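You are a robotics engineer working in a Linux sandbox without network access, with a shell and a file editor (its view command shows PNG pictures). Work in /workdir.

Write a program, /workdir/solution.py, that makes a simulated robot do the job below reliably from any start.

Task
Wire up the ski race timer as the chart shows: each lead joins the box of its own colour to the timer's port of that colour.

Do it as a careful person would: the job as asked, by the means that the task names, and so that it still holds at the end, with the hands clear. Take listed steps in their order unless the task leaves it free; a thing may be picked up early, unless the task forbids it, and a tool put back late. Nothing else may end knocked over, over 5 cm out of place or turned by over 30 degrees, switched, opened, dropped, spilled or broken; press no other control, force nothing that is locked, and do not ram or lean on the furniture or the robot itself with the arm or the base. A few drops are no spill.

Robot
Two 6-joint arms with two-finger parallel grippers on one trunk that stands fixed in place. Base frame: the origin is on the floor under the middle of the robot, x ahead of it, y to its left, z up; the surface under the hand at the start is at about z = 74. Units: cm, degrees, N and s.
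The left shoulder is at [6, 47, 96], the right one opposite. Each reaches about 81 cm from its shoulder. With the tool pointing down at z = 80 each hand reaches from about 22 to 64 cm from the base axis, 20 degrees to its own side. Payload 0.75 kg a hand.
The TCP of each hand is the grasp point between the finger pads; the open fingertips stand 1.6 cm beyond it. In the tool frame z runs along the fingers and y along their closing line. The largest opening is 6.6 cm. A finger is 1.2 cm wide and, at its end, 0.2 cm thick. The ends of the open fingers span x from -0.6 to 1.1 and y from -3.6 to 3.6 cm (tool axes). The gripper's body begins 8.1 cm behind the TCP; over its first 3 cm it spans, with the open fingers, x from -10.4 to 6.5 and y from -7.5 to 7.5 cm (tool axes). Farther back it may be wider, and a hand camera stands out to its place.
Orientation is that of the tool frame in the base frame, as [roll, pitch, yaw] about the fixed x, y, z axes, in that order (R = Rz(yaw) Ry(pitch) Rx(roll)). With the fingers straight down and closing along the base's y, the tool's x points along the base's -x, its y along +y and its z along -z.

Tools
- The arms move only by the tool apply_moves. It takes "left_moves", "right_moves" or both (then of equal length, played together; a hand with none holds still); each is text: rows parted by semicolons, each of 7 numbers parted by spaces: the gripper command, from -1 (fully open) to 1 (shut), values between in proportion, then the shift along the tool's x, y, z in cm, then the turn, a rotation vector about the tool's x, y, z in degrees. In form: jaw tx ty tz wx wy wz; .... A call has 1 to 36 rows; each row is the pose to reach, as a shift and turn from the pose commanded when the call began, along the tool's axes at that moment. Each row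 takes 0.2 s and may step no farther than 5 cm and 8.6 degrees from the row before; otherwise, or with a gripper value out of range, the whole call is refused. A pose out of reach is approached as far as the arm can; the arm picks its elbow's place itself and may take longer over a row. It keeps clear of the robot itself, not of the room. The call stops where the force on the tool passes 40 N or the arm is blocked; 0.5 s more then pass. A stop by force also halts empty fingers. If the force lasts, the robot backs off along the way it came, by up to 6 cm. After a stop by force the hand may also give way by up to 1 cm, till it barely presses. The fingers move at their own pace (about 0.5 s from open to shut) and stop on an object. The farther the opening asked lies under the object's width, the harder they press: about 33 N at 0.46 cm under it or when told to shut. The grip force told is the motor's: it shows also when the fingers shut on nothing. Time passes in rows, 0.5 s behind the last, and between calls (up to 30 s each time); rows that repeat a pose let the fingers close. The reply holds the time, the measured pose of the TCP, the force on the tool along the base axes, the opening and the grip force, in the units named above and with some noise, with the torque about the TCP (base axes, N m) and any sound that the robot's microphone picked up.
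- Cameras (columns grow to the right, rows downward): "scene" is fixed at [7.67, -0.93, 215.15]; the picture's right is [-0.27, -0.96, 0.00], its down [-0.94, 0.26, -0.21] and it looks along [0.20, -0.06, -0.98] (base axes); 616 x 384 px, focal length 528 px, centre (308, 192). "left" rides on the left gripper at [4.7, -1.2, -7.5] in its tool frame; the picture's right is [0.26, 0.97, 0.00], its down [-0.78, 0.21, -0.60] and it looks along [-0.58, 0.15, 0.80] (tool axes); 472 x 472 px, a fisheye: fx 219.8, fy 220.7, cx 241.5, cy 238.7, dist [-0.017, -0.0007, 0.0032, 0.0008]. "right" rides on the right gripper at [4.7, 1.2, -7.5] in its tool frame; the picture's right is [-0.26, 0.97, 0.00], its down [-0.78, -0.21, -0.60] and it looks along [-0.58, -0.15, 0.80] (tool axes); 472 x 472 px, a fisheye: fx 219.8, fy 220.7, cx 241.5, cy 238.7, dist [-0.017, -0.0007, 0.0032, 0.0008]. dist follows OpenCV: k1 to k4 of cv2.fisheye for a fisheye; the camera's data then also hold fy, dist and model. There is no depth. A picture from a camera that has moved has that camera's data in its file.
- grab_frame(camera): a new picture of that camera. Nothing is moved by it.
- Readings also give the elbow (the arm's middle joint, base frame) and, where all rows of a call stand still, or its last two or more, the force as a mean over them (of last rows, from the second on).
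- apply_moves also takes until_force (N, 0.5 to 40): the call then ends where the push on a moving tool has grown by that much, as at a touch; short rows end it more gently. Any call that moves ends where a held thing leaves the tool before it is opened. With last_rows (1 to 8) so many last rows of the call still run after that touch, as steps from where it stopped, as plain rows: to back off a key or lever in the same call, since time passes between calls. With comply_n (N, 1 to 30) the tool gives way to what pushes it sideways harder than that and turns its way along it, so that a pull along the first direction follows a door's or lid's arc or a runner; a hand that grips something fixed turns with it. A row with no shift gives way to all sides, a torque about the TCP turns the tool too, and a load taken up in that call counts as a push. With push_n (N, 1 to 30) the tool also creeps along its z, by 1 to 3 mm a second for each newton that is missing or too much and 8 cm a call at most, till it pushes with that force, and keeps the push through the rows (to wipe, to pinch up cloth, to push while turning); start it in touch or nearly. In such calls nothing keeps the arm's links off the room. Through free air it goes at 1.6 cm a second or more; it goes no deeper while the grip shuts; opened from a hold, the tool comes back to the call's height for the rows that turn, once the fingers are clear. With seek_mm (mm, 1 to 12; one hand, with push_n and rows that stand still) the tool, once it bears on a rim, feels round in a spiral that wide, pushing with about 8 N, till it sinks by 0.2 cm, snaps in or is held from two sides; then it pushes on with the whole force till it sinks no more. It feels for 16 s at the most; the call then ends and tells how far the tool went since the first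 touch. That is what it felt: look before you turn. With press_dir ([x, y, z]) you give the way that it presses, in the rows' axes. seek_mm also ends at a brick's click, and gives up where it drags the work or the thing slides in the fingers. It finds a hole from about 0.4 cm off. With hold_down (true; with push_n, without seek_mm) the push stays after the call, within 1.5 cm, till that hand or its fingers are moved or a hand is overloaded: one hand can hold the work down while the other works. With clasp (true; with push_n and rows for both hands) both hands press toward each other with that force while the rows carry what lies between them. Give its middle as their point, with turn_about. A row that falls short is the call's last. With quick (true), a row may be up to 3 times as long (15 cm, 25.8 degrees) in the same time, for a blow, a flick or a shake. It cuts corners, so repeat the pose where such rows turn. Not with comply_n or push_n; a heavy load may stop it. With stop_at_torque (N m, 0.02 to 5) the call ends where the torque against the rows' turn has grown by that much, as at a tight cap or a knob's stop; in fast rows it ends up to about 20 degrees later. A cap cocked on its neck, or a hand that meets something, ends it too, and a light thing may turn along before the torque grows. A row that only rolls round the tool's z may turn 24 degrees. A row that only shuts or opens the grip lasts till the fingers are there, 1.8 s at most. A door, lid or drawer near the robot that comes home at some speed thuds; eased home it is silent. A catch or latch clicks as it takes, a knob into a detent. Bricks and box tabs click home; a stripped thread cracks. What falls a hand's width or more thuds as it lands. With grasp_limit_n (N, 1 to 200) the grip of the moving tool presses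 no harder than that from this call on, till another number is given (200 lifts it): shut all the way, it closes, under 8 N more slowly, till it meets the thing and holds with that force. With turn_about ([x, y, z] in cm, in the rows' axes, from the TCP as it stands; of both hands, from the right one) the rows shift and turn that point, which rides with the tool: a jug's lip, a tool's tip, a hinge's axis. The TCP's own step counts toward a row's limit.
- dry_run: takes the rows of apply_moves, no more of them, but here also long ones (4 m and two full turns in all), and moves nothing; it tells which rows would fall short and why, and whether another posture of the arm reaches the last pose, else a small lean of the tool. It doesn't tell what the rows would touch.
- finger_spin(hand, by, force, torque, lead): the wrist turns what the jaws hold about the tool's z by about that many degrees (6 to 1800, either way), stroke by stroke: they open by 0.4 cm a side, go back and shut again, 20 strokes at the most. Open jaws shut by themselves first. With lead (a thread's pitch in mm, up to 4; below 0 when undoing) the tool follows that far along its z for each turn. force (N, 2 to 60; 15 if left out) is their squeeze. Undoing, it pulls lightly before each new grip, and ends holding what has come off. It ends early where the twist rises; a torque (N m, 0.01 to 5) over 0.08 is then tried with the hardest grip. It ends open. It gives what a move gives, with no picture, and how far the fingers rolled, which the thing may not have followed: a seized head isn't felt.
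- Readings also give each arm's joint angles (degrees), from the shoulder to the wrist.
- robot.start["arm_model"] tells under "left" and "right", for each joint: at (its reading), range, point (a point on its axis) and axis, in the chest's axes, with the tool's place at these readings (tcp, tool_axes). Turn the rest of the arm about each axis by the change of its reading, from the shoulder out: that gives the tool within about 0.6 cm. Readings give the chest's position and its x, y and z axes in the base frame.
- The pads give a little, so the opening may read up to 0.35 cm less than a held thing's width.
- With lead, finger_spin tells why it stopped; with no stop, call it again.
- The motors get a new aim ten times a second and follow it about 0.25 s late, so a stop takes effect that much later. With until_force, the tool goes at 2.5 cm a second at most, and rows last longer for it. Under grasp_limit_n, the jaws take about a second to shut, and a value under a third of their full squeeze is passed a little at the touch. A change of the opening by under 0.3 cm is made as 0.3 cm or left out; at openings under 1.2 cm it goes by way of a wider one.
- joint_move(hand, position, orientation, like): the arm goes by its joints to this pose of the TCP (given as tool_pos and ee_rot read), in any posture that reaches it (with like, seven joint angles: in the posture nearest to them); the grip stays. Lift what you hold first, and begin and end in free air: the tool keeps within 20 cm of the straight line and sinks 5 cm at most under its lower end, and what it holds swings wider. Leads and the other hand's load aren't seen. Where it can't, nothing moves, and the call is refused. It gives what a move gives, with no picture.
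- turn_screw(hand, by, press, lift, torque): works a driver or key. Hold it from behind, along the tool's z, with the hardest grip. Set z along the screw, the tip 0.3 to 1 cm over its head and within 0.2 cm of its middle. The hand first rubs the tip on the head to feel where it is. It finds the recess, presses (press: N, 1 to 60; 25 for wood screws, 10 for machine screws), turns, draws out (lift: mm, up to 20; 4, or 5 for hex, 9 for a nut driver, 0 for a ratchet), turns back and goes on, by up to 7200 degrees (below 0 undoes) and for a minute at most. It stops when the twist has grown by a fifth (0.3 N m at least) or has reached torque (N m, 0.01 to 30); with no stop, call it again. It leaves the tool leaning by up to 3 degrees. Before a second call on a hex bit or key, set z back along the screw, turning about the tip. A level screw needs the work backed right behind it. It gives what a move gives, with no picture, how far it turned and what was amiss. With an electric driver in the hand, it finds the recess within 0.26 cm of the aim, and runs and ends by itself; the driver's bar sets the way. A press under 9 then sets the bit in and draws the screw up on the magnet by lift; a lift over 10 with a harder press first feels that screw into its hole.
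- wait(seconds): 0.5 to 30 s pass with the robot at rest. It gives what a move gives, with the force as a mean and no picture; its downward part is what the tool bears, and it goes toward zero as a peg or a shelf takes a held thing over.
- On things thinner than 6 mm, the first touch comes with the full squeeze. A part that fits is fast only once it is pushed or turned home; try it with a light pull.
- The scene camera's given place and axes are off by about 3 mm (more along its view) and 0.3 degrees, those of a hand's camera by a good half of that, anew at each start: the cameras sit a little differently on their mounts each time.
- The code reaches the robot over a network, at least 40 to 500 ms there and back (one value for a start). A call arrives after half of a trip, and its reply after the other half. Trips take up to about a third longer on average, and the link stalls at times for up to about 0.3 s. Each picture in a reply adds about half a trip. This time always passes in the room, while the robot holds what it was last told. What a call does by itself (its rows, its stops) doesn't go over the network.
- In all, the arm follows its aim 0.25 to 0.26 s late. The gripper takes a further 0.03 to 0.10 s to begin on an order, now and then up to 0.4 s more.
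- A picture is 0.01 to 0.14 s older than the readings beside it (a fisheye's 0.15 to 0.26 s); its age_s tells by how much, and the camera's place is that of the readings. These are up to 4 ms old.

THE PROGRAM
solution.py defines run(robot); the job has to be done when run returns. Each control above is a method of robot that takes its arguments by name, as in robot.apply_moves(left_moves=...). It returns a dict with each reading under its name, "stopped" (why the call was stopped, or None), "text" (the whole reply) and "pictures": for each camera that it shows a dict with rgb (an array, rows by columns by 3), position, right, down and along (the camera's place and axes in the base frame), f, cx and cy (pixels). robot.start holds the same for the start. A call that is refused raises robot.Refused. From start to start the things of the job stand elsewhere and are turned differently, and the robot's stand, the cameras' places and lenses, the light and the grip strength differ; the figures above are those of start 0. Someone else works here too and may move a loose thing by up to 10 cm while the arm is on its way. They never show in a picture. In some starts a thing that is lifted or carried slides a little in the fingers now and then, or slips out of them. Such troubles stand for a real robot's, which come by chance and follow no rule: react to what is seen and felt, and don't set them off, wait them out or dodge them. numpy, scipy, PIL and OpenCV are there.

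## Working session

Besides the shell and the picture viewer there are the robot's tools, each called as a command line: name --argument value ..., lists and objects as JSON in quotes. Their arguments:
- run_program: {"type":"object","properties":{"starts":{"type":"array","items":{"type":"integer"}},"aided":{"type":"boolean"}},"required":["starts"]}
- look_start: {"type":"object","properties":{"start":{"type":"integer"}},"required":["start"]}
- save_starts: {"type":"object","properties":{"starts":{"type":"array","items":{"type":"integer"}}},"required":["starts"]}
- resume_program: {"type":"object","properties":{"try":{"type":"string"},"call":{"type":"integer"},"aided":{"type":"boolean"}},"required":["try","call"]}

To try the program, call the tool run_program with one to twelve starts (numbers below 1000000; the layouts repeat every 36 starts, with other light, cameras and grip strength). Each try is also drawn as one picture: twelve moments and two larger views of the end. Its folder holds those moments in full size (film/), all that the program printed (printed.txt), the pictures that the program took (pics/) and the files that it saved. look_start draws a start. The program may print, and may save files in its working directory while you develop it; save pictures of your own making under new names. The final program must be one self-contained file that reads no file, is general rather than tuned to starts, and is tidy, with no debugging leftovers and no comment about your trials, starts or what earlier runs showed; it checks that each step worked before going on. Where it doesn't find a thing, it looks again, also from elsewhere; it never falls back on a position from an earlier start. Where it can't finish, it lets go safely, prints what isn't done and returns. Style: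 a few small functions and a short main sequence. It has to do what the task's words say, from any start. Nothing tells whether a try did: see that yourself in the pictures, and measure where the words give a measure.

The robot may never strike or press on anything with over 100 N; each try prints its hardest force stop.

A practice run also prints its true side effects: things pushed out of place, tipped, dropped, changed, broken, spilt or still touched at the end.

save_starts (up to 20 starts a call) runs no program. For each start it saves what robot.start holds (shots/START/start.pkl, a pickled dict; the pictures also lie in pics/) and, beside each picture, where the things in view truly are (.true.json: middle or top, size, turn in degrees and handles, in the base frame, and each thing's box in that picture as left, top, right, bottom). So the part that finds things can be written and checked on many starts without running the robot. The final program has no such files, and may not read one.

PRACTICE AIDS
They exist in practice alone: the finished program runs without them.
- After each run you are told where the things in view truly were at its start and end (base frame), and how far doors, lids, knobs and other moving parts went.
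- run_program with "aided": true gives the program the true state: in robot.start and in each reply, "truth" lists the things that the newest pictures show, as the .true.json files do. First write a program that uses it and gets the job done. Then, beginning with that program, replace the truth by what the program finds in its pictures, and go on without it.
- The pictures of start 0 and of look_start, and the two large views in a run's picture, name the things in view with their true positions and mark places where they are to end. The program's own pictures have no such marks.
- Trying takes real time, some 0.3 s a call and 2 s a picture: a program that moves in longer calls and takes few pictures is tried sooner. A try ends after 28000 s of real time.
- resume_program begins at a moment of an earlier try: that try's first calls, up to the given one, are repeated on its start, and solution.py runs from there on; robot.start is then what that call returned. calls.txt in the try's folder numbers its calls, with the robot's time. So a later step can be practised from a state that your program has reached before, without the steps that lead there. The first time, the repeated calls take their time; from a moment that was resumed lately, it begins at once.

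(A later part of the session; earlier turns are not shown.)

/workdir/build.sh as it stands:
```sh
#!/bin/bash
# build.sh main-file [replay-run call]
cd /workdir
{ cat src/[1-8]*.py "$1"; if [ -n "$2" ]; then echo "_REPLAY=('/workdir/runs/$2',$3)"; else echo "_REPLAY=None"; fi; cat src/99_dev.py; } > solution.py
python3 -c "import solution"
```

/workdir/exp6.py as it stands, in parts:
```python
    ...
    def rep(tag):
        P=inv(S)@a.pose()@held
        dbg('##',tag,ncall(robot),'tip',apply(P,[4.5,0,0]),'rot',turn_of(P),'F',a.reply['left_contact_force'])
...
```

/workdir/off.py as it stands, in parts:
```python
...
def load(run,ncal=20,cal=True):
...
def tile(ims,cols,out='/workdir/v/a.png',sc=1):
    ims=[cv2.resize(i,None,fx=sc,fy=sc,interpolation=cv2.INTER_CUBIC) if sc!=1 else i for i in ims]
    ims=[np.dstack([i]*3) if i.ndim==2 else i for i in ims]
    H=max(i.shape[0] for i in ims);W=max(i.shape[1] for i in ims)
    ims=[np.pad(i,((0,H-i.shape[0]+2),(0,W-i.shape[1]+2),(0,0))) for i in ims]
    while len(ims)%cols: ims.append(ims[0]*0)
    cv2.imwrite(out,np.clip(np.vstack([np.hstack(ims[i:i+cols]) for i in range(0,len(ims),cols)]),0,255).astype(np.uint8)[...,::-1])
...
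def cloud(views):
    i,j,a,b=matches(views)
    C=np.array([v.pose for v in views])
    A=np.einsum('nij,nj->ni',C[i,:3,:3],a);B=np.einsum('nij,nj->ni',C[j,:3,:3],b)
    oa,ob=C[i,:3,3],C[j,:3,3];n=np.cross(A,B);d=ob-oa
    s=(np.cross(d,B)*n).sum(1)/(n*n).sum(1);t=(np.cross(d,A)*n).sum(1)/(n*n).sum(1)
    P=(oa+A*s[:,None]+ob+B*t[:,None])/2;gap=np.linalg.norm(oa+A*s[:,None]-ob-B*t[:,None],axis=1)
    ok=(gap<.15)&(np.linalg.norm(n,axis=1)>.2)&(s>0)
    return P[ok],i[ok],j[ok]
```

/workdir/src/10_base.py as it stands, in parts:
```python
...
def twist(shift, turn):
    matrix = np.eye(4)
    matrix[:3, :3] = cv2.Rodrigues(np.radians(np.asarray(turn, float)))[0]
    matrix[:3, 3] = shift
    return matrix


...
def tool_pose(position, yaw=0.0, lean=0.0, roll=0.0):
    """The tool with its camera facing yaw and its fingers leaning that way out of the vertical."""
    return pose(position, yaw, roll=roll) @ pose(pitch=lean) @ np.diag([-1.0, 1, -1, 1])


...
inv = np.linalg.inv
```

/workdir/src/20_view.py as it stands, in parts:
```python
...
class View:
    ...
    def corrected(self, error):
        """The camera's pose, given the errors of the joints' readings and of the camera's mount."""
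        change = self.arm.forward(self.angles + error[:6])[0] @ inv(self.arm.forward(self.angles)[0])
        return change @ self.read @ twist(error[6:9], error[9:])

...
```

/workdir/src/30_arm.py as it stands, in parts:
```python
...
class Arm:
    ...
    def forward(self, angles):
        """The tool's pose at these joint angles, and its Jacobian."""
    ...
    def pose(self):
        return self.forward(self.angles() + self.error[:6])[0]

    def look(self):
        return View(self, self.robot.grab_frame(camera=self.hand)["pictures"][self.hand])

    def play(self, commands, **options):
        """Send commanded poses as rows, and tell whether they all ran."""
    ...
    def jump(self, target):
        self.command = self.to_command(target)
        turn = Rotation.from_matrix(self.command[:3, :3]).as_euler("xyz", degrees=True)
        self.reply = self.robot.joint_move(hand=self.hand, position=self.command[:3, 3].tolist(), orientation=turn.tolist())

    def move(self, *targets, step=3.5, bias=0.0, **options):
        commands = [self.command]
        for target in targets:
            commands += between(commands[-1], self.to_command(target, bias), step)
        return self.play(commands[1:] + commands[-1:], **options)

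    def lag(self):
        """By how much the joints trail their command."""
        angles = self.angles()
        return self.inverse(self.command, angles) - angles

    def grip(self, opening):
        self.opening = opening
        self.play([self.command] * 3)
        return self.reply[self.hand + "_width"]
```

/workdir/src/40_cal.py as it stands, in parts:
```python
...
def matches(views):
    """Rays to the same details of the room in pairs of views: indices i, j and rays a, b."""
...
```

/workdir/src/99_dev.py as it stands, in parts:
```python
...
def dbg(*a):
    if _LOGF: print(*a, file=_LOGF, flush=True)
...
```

```bash
cd /workdir && cat > t6.py <<'E'
from off import *
np.set_printoptions(precision=2)
def cal(arms,views,camf,spread):
    i,j,a,b=M;n=len(spread)
    def misses(errors):
        cameras = np.array([camf(view,errors.reshape(2, n)[arms.index(view.arm)]) for view in views])
        ray_a, ray_b = np.einsum("nij,nj->ni", cameras[i, :3, :3], a), np.einsum("nij,nj->ni", cameras[j, :3, :3], b)
        base = cameras[i, :3, 3] - cameras[j, :3, 3]
        normal_a, normal_b = np.cross(base, ray_a), np.cross(base, ray_b)
        return views[0].focal[0] * (normal_a * ray_b).sum(1) / np.sqrt((normal_a ** 2 + normal_b ** 2).sum(1) + 1e-6)
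    errors, spread = np.zeros(2*n), np.tile(spread, 2)
    for tolerance in (15, 15, 10, 6, 4, 2, 1, 1, 0.6, 0.6, 0.6, 0.6):
        miss = misses(errors)
        weight = 1 / np.hypot(1, miss / tolerance) / max(tolerance, 1)
        slope = np.array([(misses(errors + 1e-4 * unit) - miss) / 1e-4 * weight for unit in np.eye(2*n)])
        errors -= np.linalg.solve(slope @ slope.T + np.diag(spread ** -2.0), slope @ (miss * weight) + errors / spread ** 2)
    print('  cost',np.log1p((miss/.6)**2).mean().round(4),np.mean(abs(miss)<1).round(3));print(errors.reshape(2,n))
    return errors.reshape(2,n)
for run in ('014_start2','007_start2'):
    arms,views,lg=load(run);views=views[:20];M=matches(views)
    for a in arms:
        v=[v for v in views if v.arm is a][0];a.mount=inv(a.forward(v.angles)[0])@v.read;print(a.mount[:3,3])
    base=[1.2, 0.6, 0.6, 2, 2, 2] + [0.2] * 6
    cal(arms,views,lambda v,e:v.corrected(e),base)
    cal(arms,views,lambda v,e:v.arm.forward(v.angles+e[:6])[0]@v.arm.mount@twist(e[6:9],e[9:12]),base)
    cal(arms,views,lambda v,e:pose(e[12:])@v.arm.forward(v.angles+e[:6])[0]@v.arm.mount@twist(e[6:9],e[9:12]),base+[.2]*3)
    cal(arms,views,lambda v,e:pose(e[12:])@v.corrected(e[:12]),base+[.2]*3)
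    def sag(v,e):
        T,J=v.arm.forward(v.angles);lever=J[2]/50
        return v.arm.forward(v.angles+e[:6]+np.r_[0,e[12:16],0]*lever)[0]@v.arm.mount@twist(e[6:9],e[9:12])
    cal(arms,views,sag,base+[1]*4)
E
python3 t6.py
```

```text
[ 4.61 -1.38 -7.61]
[ 4.62  1.24 -7.58]
  cost 2.6376 0.625
[[-0.88 -0.44 -0.05  0.89  1.42  0.69  0.01  0.08 -0.13 -0.03  0.09  0.05]
 [ 1.47 -0.16 -0.34 -2.71 -1.16 -2.08  0.13 -0.07  0.21 -0.01 -0.01 -0.04]]
  cost 2.6475 0.625
[[-0.8  -0.38  0.06  0.93  1.33  0.71  0.15  0.03 -0.15  0.02  0.12  0.07]
 [ 1.42 -0.3   0.04 -2.6  -1.28 -2.07  0.13 -0.2   0.14 -0.03  0.07  0.01]]
  cost 2.6465 0.625
[[-0.82 -0.35  0.09  0.93  1.29  0.69  0.15  0.01 -0.14 -0.    0.12  0.07  0.04 -0.09  0.07]
 [ 1.33 -0.38  0.09 -2.6  -1.28 -2.07  0.12 -0.16  0.14 -0.01  0.08  0.02 -0.04  0.09 -0.07]]
  cost 2.6372 0.625
[[-0.81 -0.38 -0.07  0.88  1.41  0.7   0.01  0.05 -0.12 -0.06  0.1   0.05  0.04  0.05  0.06]
 [ 1.46 -0.19 -0.36 -2.71 -1.14 -2.08  0.13 -0.06  0.2  -0.   -0.   -0.04 -0.04 -0.05 -0.06]]
  cost 2.6444 0.625
[[-0.84 -0.51  0.11  0.91  1.37  0.69  0.15  0.05 -0.16  0.01  0.12  0.07 -0.1   0.05 -0.07  0.05]
 [ 1.43 -0.09 -0.21 -2.55 -1.29 -2.08  0.14 -0.2   0.14 -0.01  0.05 -0.    0.15 -0.2   0.57  0.22]]
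[ 4.64 -1.39 -7.61]
[ 4.61  1.27 -7.56]
  cost 2.8559 0.601
[[-0.83 -0.29 -0.09  0.93  1.42  0.59  0.05  0.16 -0.13 -0.03  0.05  0.02]
 [ 1.4  -0.14 -0.26 -2.63 -1.13 -2.02  0.12 -0.11  0.17 -0.04  0.03 -0.01]]
  cost 2.8759 0.601
[[-0.86 -0.32 -0.08  0.92  1.35  0.52  0.17  0.13 -0.06  0.08  0.03  0.  ]
 [ 1.4  -0.09 -0.21 -2.59 -1.19 -1.98  0.1  -0.11  0.12 -0.11  0.03 -0.01]]
  cost 2.8754 0.6
[[-0.86 -0.26 -0.09  0.91  1.32  0.51  0.17  0.1  -0.05  0.07  0.03 -0.    0.04 -0.06  0.08]
 [ 1.32 -0.14 -0.2  -2.58 -1.17 -1.97  0.1  -0.09  0.1  -0.1   0.03 -0.01 -0.04  0.06 -0.08]]
  cost 2.8556 0.602
[[-0.82 -0.24 -0.1   0.92  1.4   0.58  0.05  0.12 -0.11 -0.05  0.05  0.02  0.04 -0.03  0.07]
 [ 1.33 -0.19 -0.25 -2.62 -1.11 -2.02  0.12 -0.09  0.16 -0.03  0.03 -0.01 -0.04  0.03 -0.07]]
  cost 2.8708 0.601
[[-0.76 -0.11 -0.22  0.94  1.39  0.51  0.17  0.13 -0.07  0.05  0.01 -0.02  0.19  0.    0.06 -0.02]
 [ 1.35 -0.58  0.14 -2.61 -1.1  -1.96  0.1  -0.09  0.05 -0.09  0.02 -0.02 -0.27  0.23 -0.06  0.38]]
```

```bash
cd /workdir && cp exp6.py exp7.py && python3 - <<'E'
s=open('/workdir/exp7.py').read()
s+='''    dbg('## regrasp')
    held=inv(tool_pose((0,0,0),0,30))@pose((0.35,-0.1,0))
    def say(tag): rep(tag); dbg('##   ',a.lag(),a.reply['left_width'],[l for l in a.reply['text'].split('\\n')[17:] if l[:5] not in ('chest','right','left ','stops')])
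    a.jump(at(-1,4))
    for d,h in ((-.5,2),(0,1),(.5,.3),(.8,0),(1.1,-.05)):
        a.move(at(d,h),bias=a.lag()); say('app')
    a.grip(0); say('grip'); a.look()
    for n in (6,12,18,24,30):
        a.play([a.command]*6,push_n=n,press_dir=held[:3,0].tolist()); say(('push',n)); a.look()
    a.grip(3);a.look();a.move(at(0,4),step=1);a.look()
'''
open('/workdir/exp7.py','w').write(s)
E
./build.sh exp7.py 014_start2 155; tail -3 runs/014_start2/calls.txt
```

```text
153 204.9 s grab_frame
154 206.8 s apply_moves
155 207.2 s grab_frame
```

resume_program --try "014_start2" --call 155

```text
start 2: the program ran to its end; ended at 237 s after 22 calls; force stops 5, the hardest at 40 N; side effects: none; picture: runs/015_start2/film.png
truly, at the start (base frame, cm): green lead middle [42.6, -25.6, 74.4]; green jack plug middle [37.0, -10.2, 74.7], turned 16.0 degrees; green jack plug middle [41.6, -8.8, 74.7], turned 17.0 degrees; red lead middle [38.2, 18.3, 74.3]; red jack plug middle [36.2, 1.4, 74.7], turned -178.0 degrees; red jack plug middle [41.0, 1.6, 74.7], turned 2.0 degrees; yellow lead middle [40.9, -36.5, 74.3]; yellow jack plug middle [38.2, -19.7, 74.7], turned -179.0 degrees; yellow jack plug middle [43.0, -19.6, 74.7], turned -179.0 degrees; blue lead middle [31.2, 24.3, 74.3]; blue jack plug middle [25.9, 8.2, 74.7], turned -11.0 degrees; blue jack plug middle [30.6, 7.3, 74.7], turned -11.0 degrees
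truly, at the end (base frame, cm): green lead middle [42.6, -25.6, 74.4]; green jack plug middle [37.0, -10.2, 74.7], turned 16.0 degrees; green jack plug middle [41.6, -8.8, 74.7], turned 17.0 degrees; red lead middle [37.1, 14.9, 74.8]; red jack plug middle [36.3, 0.9, 74.8], turned -161.0 degrees; red jack plug middle [46.6, 2.7, 78.4], turned 94.0 degrees; yellow lead middle [40.9, -36.5, 74.3]; yellow jack plug middle [38.2, -19.7, 74.7], turned -179.0 degrees; yellow jack plug middle [43.0, -19.6, 74.7], turned -179.0 degrees; blue lead middle [31.1, 24.3, 74.3]; blue jack plug middle [25.9, 8.2, 74.7], turned -11.0 degrees; blue jack plug middle [30.5, 7.3, 74.8], turned 170.0 degrees; wiring chart middle [73.1, 6.7, 87.3], turned -92.0 degrees
```

```bash
cd /workdir && grep -A100 '## regrasp' runs/015_start2/dbg.txt | cut -c3-250; python3 - <<'E'
from off import *
arms,views,lg=load('015_start2')
tile([cv2.resize((255*(v.rgb/255.)**.55).astype(np.uint8)[::-1,::-1][165:375,170:308],None,fx=3,fy=3,interpolation=cv2.INTER_CUBIC) for v in views[38:]],4)
E
```

```text
 regrasp
 app 157 tip [-0.71 -0.    2.09] rot [ 0.1  -0.2  -0.24] F [6.0, -11.7, -2.7]
    [-0.01 -2.62 -0.46 -0.11  0.19  0.03] 3.04 []
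 app 158 tip [ 0.08 -0.19  2.75] rot [-1.03 -0.88  0.09] F [-3.7, 5.3, 0.8]
    [-0.13 -0.73 -0.94  0.13 -0.03 -0.22] 3.04 []
 app 159 tip [0.51 0.05 0.74] rot [-0.42 -0.1   0.16] F [-6.7, 9.6, 1.5]
    [-0.07 -0.05 -1.4   0.06  0.12 -0.38] 3.04 []
 app 160 tip [ 0.9  -0.06  0.02] rot [-0.08 -0.1  -0.14] F [-5.9, 9.3, 1.9]
    [-0.01 -0.13 -1.26  0.11  0.26 -0.26] 3.04 []
 app 161 tip [ 1.06 -0.2  -0.02] rot [-0.09 -0.2  -0.24] F [-7.1, 10.3, 2.1]
    [-0.16 -0.22 -1.12  0.31  0.38 -0.34] 3.04 []
 grip 162 tip [ 1.07 -0.16 -0.07] rot [ 0.    0.01 -0.2 ] F [-7.7, 10.8, 3.3]
    [-0.1  -0.3  -0.96  0.02  0.19 -0.05] 1.22 []
 ('push', 6) 164 tip [ 1.1  -0.17 -0.1 ] rot [0.01 0.42 0.29] F [-11.4, 11.5, 5.6]
    [-0.04 -0.61 -0.18 -0.67 -0.51  0.23] 1.22 []
 ('push', 12) 166 tip [ 1.12 -0.16 -0.18] rot [0.19 0.84 0.58] F [-20.1, 19.0, 10.0]
    [ 0.03 -0.93  0.54 -1.29 -1.2   0.69] 1.21 []
call 168 apply_moves stopped: stopped in row 5 (left hand): the force on the tool passed its limit at 40 N (the readings are from after the stop); the commanded pose is now the measured one
 ('push', 18) 168 tip [ 1.09 -0.15 -0.19] rot [0.62 1.15 0.71] F [-2.6, 2.3, 3.5]
    [ 0.  0. -0.  0.  0. -0.] 1.21 ['stopped in row 5 (left hand): the force on the tool passed its limit at 40 N (the readings are from after the stop); the commanded pose is now the measured one']
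call 170 apply_moves stopped: stopped in row 4 (left hand): the force on the tool passed its limit at 40 N (the readings are from after the stop); the commanded pose is now the measured one
 ('push', 24) 170 tip [ 1.12 -0.1  -0.28] rot [1.59 2.49 1.6 ] F [0.6, -3.5, 3.7]
    [-0.  0. -0.  0.  0. -0.] 1.21 ['stopped in row 4 (left hand): the force on the tool passed its limit at 40 N (the readings are from after the stop); the commanded pose is now the measured one']
call 172 apply_moves stopped: stopped in row 5 (left hand): the force on the tool passed its limit at 40 N (the readings are from after the stop); the commanded pose is now the measured one
 ('push', 30) 172 tip [ 1.26 -0.02 -0.49] rot [2.12 3.74 2.23] F [3.0, -6.3, 6.6]
    [ 0.  0. -0.  0.  0. -0.] 1.21 ['stopped in row 5 (left hand): the force on the tool passed its limit at 40 N (the readings are from after the stop); the commanded pose is now the measured one']
al time 32 calls 177
0.6250653423941454
```

View /workdir/v/a.png

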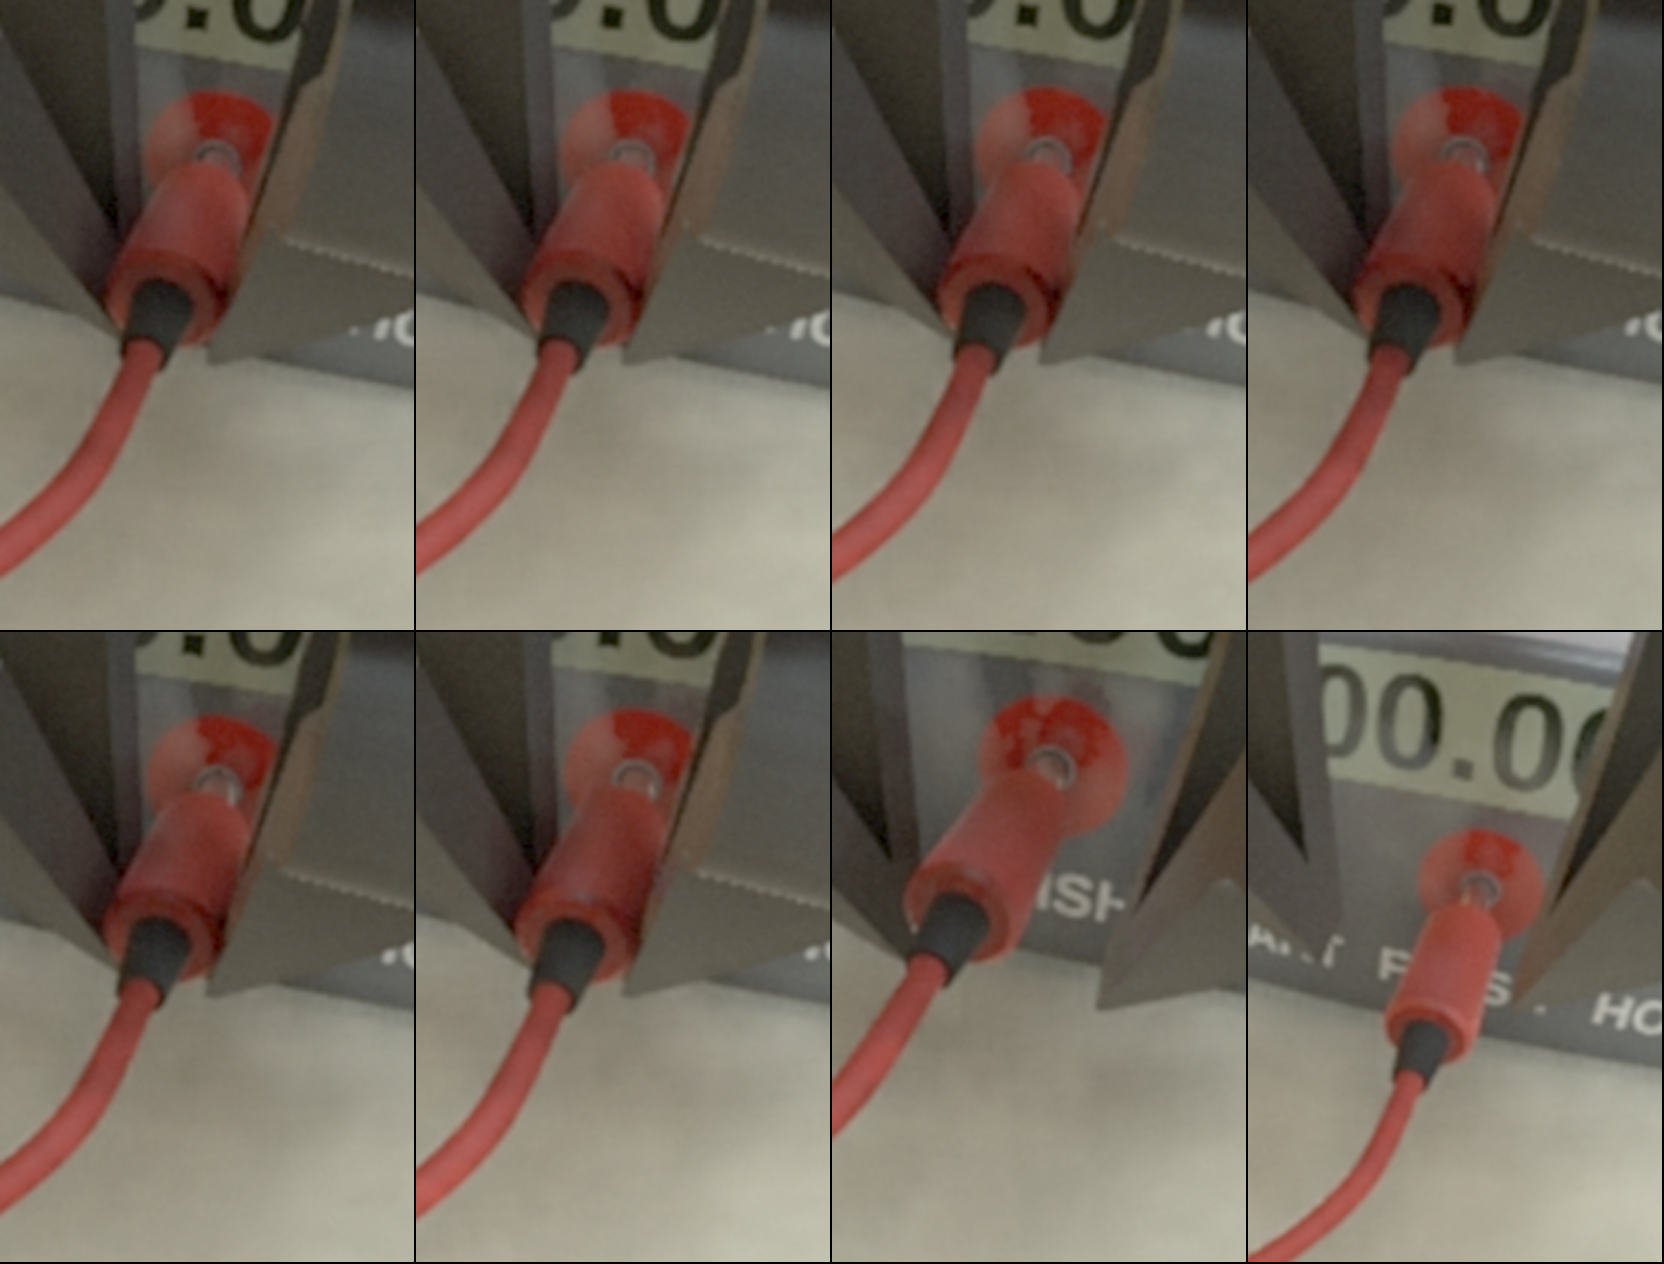

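```bash
cd /workdir && ls && ls runs && cat build.sh && cat src/10_base.py src/20_view.py src/30_arm.py
```

```text
build.sh
caltest.py
exp1.py
exp2.py
exp3.py
exp4.py
exp5.py
exp6.py
exp7.py
face.py
fitkin.py
geo.py
kin.py
layout.py
m2.py
m3.py
mont.py
off.py
ortho.py
pics
runs
sceneortho.py
sfm.py
shots
show.py
solution.py
src
start0
t1.py
t2.py
t3.py
t4.py
t5.py
t6.py
tri.py
v
z1.py
z2.py
z3.py
002_start1
004_start2
005_start2
005_start5
006_start2
007_start2
008_start2
009_start2
010_start2
011_start2
012_start2
013_start2
014_start2
015_start2
#!/bin/bash
# build.sh main-file [replay-run call]
cd /workdir
{ cat src/[1-8]*.py "$1"; if [ -n "$2" ]; then echo "_REPLAY=('/workdir/runs/$2',$3)"; else echo "_REPLAY=None"; fi; cat src/99_dev.py; } > solution.py
python3 -c "import solution"
"""Wire up the ski race timer: each lead joins the box of its colour to the timer's port of that colour.

Lengths are in cm, angles in degrees, poses are 4 x 4 matrices in the base frame. A plug's pose has its
origin in the middle of the coloured body and its x axis along the pin; a socket's x axis points into it.
"""
import itertools

import cv2
import numpy as np
from scipy.ndimage import map_coordinates
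from scipy.optimize import minimize
from scipy.spatial.transform import Rotation

TABLE = 74.0
COLOURS = ("green", "red", "yellow", "blue")
JOINTS = [0, 1, 3, 4, 5, 6]                      # the joints that move, among the seven that are read
OPEN = 6.6                                       # the widest opening of the fingers


class Trouble(Exception):
    """A step did not work."""


# ---------------------------------------------------------------- geometry

def pose(position=(0, 0, 0), yaw=0.0, pitch=0.0, roll=0.0):
    """A pose whose x axis is turned left by yaw and up by pitch, and rolled about itself."""
    matrix = np.eye(4)
    matrix[:3, :3] = Rotation.from_euler("ZYX", [yaw, -pitch, roll], degrees=True).as_matrix()
    matrix[:3, 3] = position
    return matrix


def twist(shift, turn):
    matrix = np.eye(4)
    matrix[:3, :3] = cv2.Rodrigues(np.radians(np.asarray(turn, float)))[0]
    matrix[:3, 3] = shift
    return matrix


def turn_of(matrix):
    return Rotation.from_matrix(matrix[:3, :3]).as_rotvec(degrees=True)


def yaw_of(matrix):
    return np.degrees(np.arctan2(matrix[1, 0], matrix[0, 0]))


def apply(matrix, points):
    return np.asarray(points) @ matrix[:3, :3].T + matrix[:3, 3]


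def tool_pose(position, yaw=0.0, lean=0.0, roll=0.0):
    """The tool with its camera facing yaw and its fingers leaning that way out of the vertical."""
    return pose(position, yaw, roll=roll) @ pose(pitch=lean) @ np.diag([-1.0, 1, -1, 1])


def between(start, end, step, turn_step=7.0):
    """Poses on the straight way from start to end, without the start."""
    shift, turn = end[:3, 3] - start[:3, 3], turn_of(inv(start) @ end)
    count = int(max(np.linalg.norm(shift) / step, np.linalg.norm(turn) / turn_step)) + 1
    return [pose(shift * k / count) @ start @ twist((0, 0, 0), turn * k / count) for k in range(1, count + 1)]


inv = np.linalg.inv


# ---------------------------------------------------------------- pictures

class View:
    """A hand camera's picture, with the posture it was taken in."""

    def __init__(self, arm, picture):
        self.arm, self.data, self.rgb, self.angles = arm, picture, picture["rgb"], arm.angles()
        self.read = np.eye(4)
        self.read[:3, :3] = Rotation.from_matrix(np.c_[picture["right"], picture["down"], picture["along"]]).as_matrix()
        self.read[:3, 3] = picture["position"]
        self.centre = np.array([picture["cx"], picture["cy"]])
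        self.focal = np.array([picture["f"], picture["fy"]])
        self.pose = self.corrected(arm.error)

    def corrected(self, error):
        """The camera's pose, given the errors of the joints' readings and of the camera's mount."""
        change = self.arm.forward(self.angles + error[:6])[0] @ inv(self.arm.forward(self.angles)[0])
        return change @ self.read @ twist(error[6:9], error[9:])

    def bend(self, angle):
        return np.polyval([*self.data["dist"][::-1], 1], angle ** 2)

    def pixels(self, points):
        local = apply(inv(self.pose), points)
        radius = np.hypot(local[..., 0], local[..., 1]) + 1e-9
        angle = np.arctan2(radius, local[..., 2])
        return self.centre + self.focal * local[..., :2] * (angle * self.bend(angle) / radius)[..., None]

    def rays(self, pixels):
        """Directions in the camera's own axes."""
        flat = (pixels - self.centre) / self.focal
        angle = radius = np.linalg.norm(flat, axis=-1) + 1e-9
        for _ in range(6):
            angle = radius / self.bend(angle)
        return np.concatenate([flat * (np.sin(angle) / radius)[..., None], np.cos(angle)[..., None]], -1)

    def sample(self, image, points):
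        """What an image of this view holds at a grid of points in the room."""
        return cv2.remap(image, self.pixels(points).astype(np.float32), None, cv2.INTER_LINEAR)


# ---------------------------------------------------------------- the arms

class Arm:
    """One arm. It is given true poses and works out the commands that take it there."""

    def __init__(self, robot, hand):
        model, chest = robot.start["arm_model"][hand], np.array(robot.start["chest position"])
        self.robot, self.hand, self.reply = robot, hand, robot.start
        self.side = 1 if hand == "left" else -1
        self.zero, self.limits = np.array(model["at"])[JOINTS], np.array(model["range"])[JOINTS]
        self.points, self.axes = np.array(model["point"])[JOINTS] + chest, np.array(model["axis"])[JOINTS]
        self.axes /= np.linalg.norm(self.axes, axis=1, keepdims=True)
        self.rest = twist(model["tcp"] + chest, turn_of(np.array(model["tool_axes"]).T))
        self.error = np.zeros(12)                # of the six joints' readings, then of the camera's mount
        self.command = None                      # the pose last commanded, None where it is not known
        self.opening = OPEN

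    def forward(self, angles):
        """The tool's pose at these joint angles, and its Jacobian."""
        matrix, axes, points = np.eye(4), [], []
        for axis, point, angle in zip(self.axes, self.points, angles - self.zero):
            axes.append(matrix[:3, :3] @ axis)
            points.append(apply(matrix, point))
            turn = twist((0, 0, 0), axis * angle)
            turn[:3, 3] = point - apply(turn, point)
            matrix = matrix @ turn
        matrix = matrix @ self.rest
        return matrix, np.r_[np.cross(axes, matrix[:3, 3] - points).T, np.transpose(axes)]

    def inverse(self, target, angles):
        """The joint angles for a pose, searched from the given ones; None if it is out of reach."""
        for _ in range(40):
            matrix, jacobian = self.forward(angles)
            miss = np.r_[target[:3, 3] - matrix[:3, 3], np.radians(turn_of(target @ inv(matrix)))]
            step = np.degrees(np.linalg.solve(jacobian, miss))
            angles = angles + step / max(1, abs(step).max() / 25)
            if abs(step).max() < 0.02:
                return angles
        return None

    def reading(self):
        turn = Rotation.from_euler("xyz", self.reply[self.hand + "_ee_rot"], degrees=True)
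        return twist(self.reply[self.hand + "_tool_pos"], turn.as_rotvec(degrees=True))

    def angles(self):
        coarse = np.array(self.reply[self.hand + "_joint angles"])[JOINTS]
        fine = self.inverse(self.reading(), coarse)
        return coarse if fine is None or abs(fine - coarse).max() > 2 else fine

    def pose(self):
        return self.forward(self.angles() + self.error[:6])[0]

    def look(self):
        return View(self, self.robot.grab_frame(camera=self.hand)["pictures"][self.hand])

    def play(self, commands, **options):
        """Send commanded poses as rows, and tell whether they all ran."""
        for first in range(0, len(commands), 36):
            steps = [inv(self.command) @ command for command in commands[first:first + 36]]
            rows = [(1 - 2 * self.opening / OPEN, *step[:3, 3], *turn_of(step)) for step in steps]
            text = ";".join(" ".join(f"{value:.4f}" for value in row) for row in rows)
            self.reply = self.robot.apply_moves(**{self.hand + "_moves": text}, **options)
            self.command = self.command @ steps[-1]
            if self.reply["stopped"]:
                self.command = self.reading()
                return False
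        return True

    def to_command(self, target, bias=0.0):
        angles = self.inverse(target, self.angles() + self.error[:6])
        if angles is None:
            raise Trouble("a pose is out of reach")
        return self.forward(angles - self.error[:6] + bias)[0]

    def jump(self, target):
        self.command = self.to_command(target)
        turn = Rotation.from_matrix(self.command[:3, :3]).as_euler("xyz", degrees=True)
        self.reply = self.robot.joint_move(hand=self.hand, position=self.command[:3, 3].tolist(), orientation=turn.tolist())

    def move(self, *targets, step=3.5, bias=0.0, **options):
        commands = [self.command]
        for target in targets:
            commands += between(commands[-1], self.to_command(target, bias), step)
        return self.play(commands[1:] + commands[-1:], **options)

    def lag(self):
        """By how much the joints trail their command."""
        angles = self.angles()
        return self.inverse(self.command, angles) - angles

    def grip(self, opening):
        self.opening = opening
        self.play([self.command] * 3)
        return self.reply[self.hand + "_width"]
```

```bash
cd /workdir && cat src/40_cal.py src/99_dev.py off.py
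```

```text
# ---------------------------------------------------------------- calibration

def matches(views):
    """Rays to the same details of the room in pairs of views: indices i, j and rays a, b."""
    sift, found, pairs = cv2.SIFT_create(1200, contrastThreshold=0.012), [], []
    for view in views:
        points, codes = sift.detectAndCompute(cv2.cvtColor(view.rgb, cv2.COLOR_RGB2GRAY), view.arm.unhidden)
        found.append((view.rays(np.array([p.pt for p in points]) - 0.25), np.sqrt(codes / codes.sum(1, keepdims=True))))
    for i, j in itertools.combinations(range(len(views)), 2):
        likeness = found[i][1] @ found[j][1].T
        best, (second, first) = likeness.argmax(1), np.partition(likeness, -2, 1)[:, -2:].T
        sure = np.nonzero((likeness.argmax(0)[best] == np.arange(len(best))) & (1 - first < 0.55 * (1 - second)))[0]
        if len(sure) >= 15:
            pairs += [(i, j, found[i][0][k], found[j][0][best[k]]) for k in sure[:150]]
    return [np.array(column) for column in zip(*pairs)]


def calibrate(arms, views):
    """Find the errors of joint readings and camera mounts that make matching rays meet."""
    i, j, a, b = matches(views)

    def misses(errors):
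        cameras = np.array([view.corrected(errors.reshape(2, 12)[arms.index(view.arm)]) for view in views])
        ray_a, ray_b = np.einsum("nij,nj->ni", cameras[i, :3, :3], a), np.einsum("nij,nj->ni", cameras[j, :3, :3], b)
        base = cameras[i, :3, 3] - cameras[j, :3, 3]
        normal_a, normal_b = np.cross(base, ray_a), np.cross(base, ray_b)
        return views[0].focal[0] * (normal_a * ray_b).sum(1) / np.sqrt((normal_a ** 2 + normal_b ** 2).sum(1) + 1e-6)

    errors, spread = np.zeros(24), np.tile([1.2, 0.6, 0.6, 2, 2, 2] + [0.2] * 6, 2)
    for tolerance in (15, 15, 10, 6, 4, 2, 1, 1, 0.6, 0.6, 0.6, 0.6):
        miss = misses(errors)
        weight = 1 / np.hypot(1, miss / tolerance) / max(tolerance, 1)
        slope = np.array([(misses(errors + 1e-4 * unit) - miss) / 1e-4 * weight for unit in np.eye(24)])
        errors -= np.linalg.solve(slope @ slope.T + np.diag(spread ** -2.0), slope @ (miss * weight) + errors / spread ** 2)
    for arm, error in zip(arms, errors.reshape(2, 12)):
        arm.error = error
    for view in views:
        view.pose = view.corrected(view.arm.error)
    return np.mean(abs(miss) < 1)


SURVEY = (  # x, y, z, yaw, lean and roll of the left hand; the right one mirrors them
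    (36, 20, 99, 0, 0, 0), (36, 18, 94, -80, 25, 0), (37, 14, 92, -45, 35, 12), (38, 8, 92, -10, 30, -12),
    (34, 4, 88, 0, 30, 0), (33, 14, 88, 15, 25, 15), (35, 24, 88, -20, 30, -10), (33, 33, 90, 10, 10, 0),
    (36, 38, 94, -35, 25, 10), (34, 30, 100, -15, 15, 0))


def survey(arm):
    views = []
    for x, y, z, yaw, lean, roll in SURVEY:
        target = tool_pose((x, arm.side * y, z), arm.side * yaw, lean, arm.side * roll)
        arm.move(target)
        views.append(arm.look())
    arm.unhidden = unhidden(views)
    return views


def unhidden(views):
    """The part of a camera's picture that the dark, open gripper does not cover."""
    brightness = np.percentile([cv2.GaussianBlur(view.rgb, (0, 0), 1.5).max(2) for view in views], 80, axis=0)
    return cv2.erode((brightness > 0.5 * np.percentile(brightness, 85)).astype(np.uint8), np.ones((9, 9)))

# ======== development wrapper
import pickle as _pk, time as _time, os as _os, traceback as _tb
np.set_printoptions(precision=2, suppress=True, linewidth=200)
_LOGF = None
def dbg(*a):
    if _LOGF: print(*a, file=_LOGF, flush=True)
class _Spy:
    def __init__(s, robot, replay=None):
        s.r = robot; s.Refused = robot.Refused; s.log = []; s.replay = replay
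        s.start = replay[0] if replay else robot.start
    def __getattr__(s, name):
        def call(**kw):
            n = len(s.log)
            if s.replay and n < len(s.replay[1]):
                nm, k0, r = s.replay[1][n]
                if nm != name: dbg('REPLAY MISMATCH', n, nm, name)
            else:
                try: r = getattr(s.r, name)(**kw)
                except s.Refused as e:
                    dbg('REFUSED', name, e); s.log.append((name, kw, e)); raise
            s.log.append((name, kw, r))
            if isinstance(r, Exception): raise r
            if r.get('stopped'): dbg('  call', n + 1, name, 'stopped:', r['stopped'])
            return r
        return call
def ncall(robot): return len(robot.log)
_run = run
def run(robot):
    global _LOGF
    _LOGF = open('dbg.txt', 'w')
    replay = None
    if _REPLAY:
        st, lg = _pk.load(open(_REPLAY[0] + '/log.pkl', 'rb')); replay = (st, lg[:_REPLAY[1]])
    spy = _Spy(robot, replay); t = _time.time()
    try: _run(spy)
    except Exception:
        dbg(_tb.format_exc()); raise
    finally:
        dbg('real time', round(_time.time() - t), 'calls', len(spy.log))
        _pk.dump((spy.start, [(a, b, str(c) if isinstance(c, Exception) else c) for a, b, c in spy.log]), open('log.pkl', 'wb'))
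"""offline helper: load a run's log and rebuild arms and views"""
import pickle,sys,glob,time
exec(''.join(open(f).read() for f in sorted(glob.glob('/workdir/src/[1-8]*.py'))),globals())
np.set_printoptions(precision=2, suppress=True, linewidth=200)
def dbg(*a): print(*a)
class Fake:
    def __init__(s,st): s.start=st
def load(run,ncal=20,cal=True):
    st,lg=pickle.load(open(f'/workdir/runs/{run}/log.pkl','rb'))
    rob=Fake(st);arms=[Arm(rob,'left'),Arm(rob,'right')];views=[]
    for n,(nm,kw,r) in enumerate(lg):
        if not isinstance(r,dict): continue
        if nm=='grab_frame':
            if kw['camera']=='scene': continue
            a=arms[kw['camera']=='right'];v=View(a,r['pictures'][a.hand]);v.n=n+1;v.reply=a.reply;views.append(v)
        else:
            for a in arms: a.reply=r
    for a in arms: a.unhidden=unhidden([v for v in views[:ncal] if v.arm is a])
    if cal:
        import os
        f=f'/workdir/runs/{run}/err.pkl'
        if os.path.exists(f):
            for a,e in zip(arms,pickle.load(open(f,'rb'))): a.error=e
        else:
            print(calibrate(arms,views[:ncal])); pickle.dump([a.error for a in arms],open(f,'wb'))
        for v in views: v.pose=v.corrected(v.arm.error)
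    return arms,views,lg
def tile(ims,cols,out='/workdir/v/a.png',sc=1):
    ims=[cv2.resize(i,None,fx=sc,fy=sc,interpolation=cv2.INTER_CUBIC) if sc!=1 else i for i in ims]
    ims=[np.dstack([i]*3) if i.ndim==2 else i for i in ims]
    H=max(i.shape[0] for i in ims);W=max(i.shape[1] for i in ims)
    ims=[np.pad(i,((0,H-i.shape[0]+2),(0,W-i.shape[1]+2),(0,0))) for i in ims]
    while len(ims)%cols: ims.append(ims[0]*0)
    cv2.imwrite(out,np.clip(np.vstack([np.hstack(ims[i:i+cols]) for i in range(0,len(ims),cols)]),0,255).astype(np.uint8)[...,::-1])
def scatter(xy,xr,yr,size=(900,700),col=None,gridstep=None):
    im=np.full((size[1],size[0],3),255,np.uint8)
    f=lambda p:(int((p[0]-xr[0])/(xr[1]-xr[0])*size[0]),int((yr[1]-p[1])/(yr[1]-yr[0])*size[1]))
    gx,gy=gridstep or (5,5)
    for x in np.arange(np.ceil(min(xr)/gx)*gx,max(xr),gx): cv2.line(im,f((x,yr[0])),f((x,yr[1])),(220,220,220));cv2.putText(im,f'{x:g}',(f((x,0))[0],size[1]-5),0,.4,0)
    for y in np.arange(np.ceil(min(yr)/gy)*gy,max(yr),gy): cv2.line(im,f((xr[0],y)),f((xr[1],y)),(220,220,220));cv2.putText(im,f'{y:g}',(2,f((0,y))[1]),0,.4,0)
    for k,p in enumerate(xy):
        if np.isfinite(p).all() and abs(np.array(p)).max()<1e4: cv2.circle(im,f(p),1,(200,0,0) if col is None else col[k],-1)
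    return im
def cloud(views):
    i,j,a,b=matches(views)
    C=np.array([v.pose for v in views])
    A=np.einsum('nij,nj->ni',C[i,:3,:3],a);B=np.einsum('nij,nj->ni',C[j,:3,:3],b)
    oa,ob=C[i,:3,3],C[j,:3,3];n=np.cross(A,B);d=ob-oa
    s=(np.cross(d,B)*n).sum(1)/(n*n).sum(1);t=(np.cross(d,A)*n).sum(1)/(n*n).sum(1)
    P=(oa+A*s[:,None]+ob+B*t[:,None])/2;gap=np.linalg.norm(oa+A*s[:,None]-ob-B*t[:,None],axis=1)
    ok=(gap<.15)&(np.linalg.norm(n,axis=1)>.2)&(s>0)
    return P[ok],i[ok],j[ok]
```

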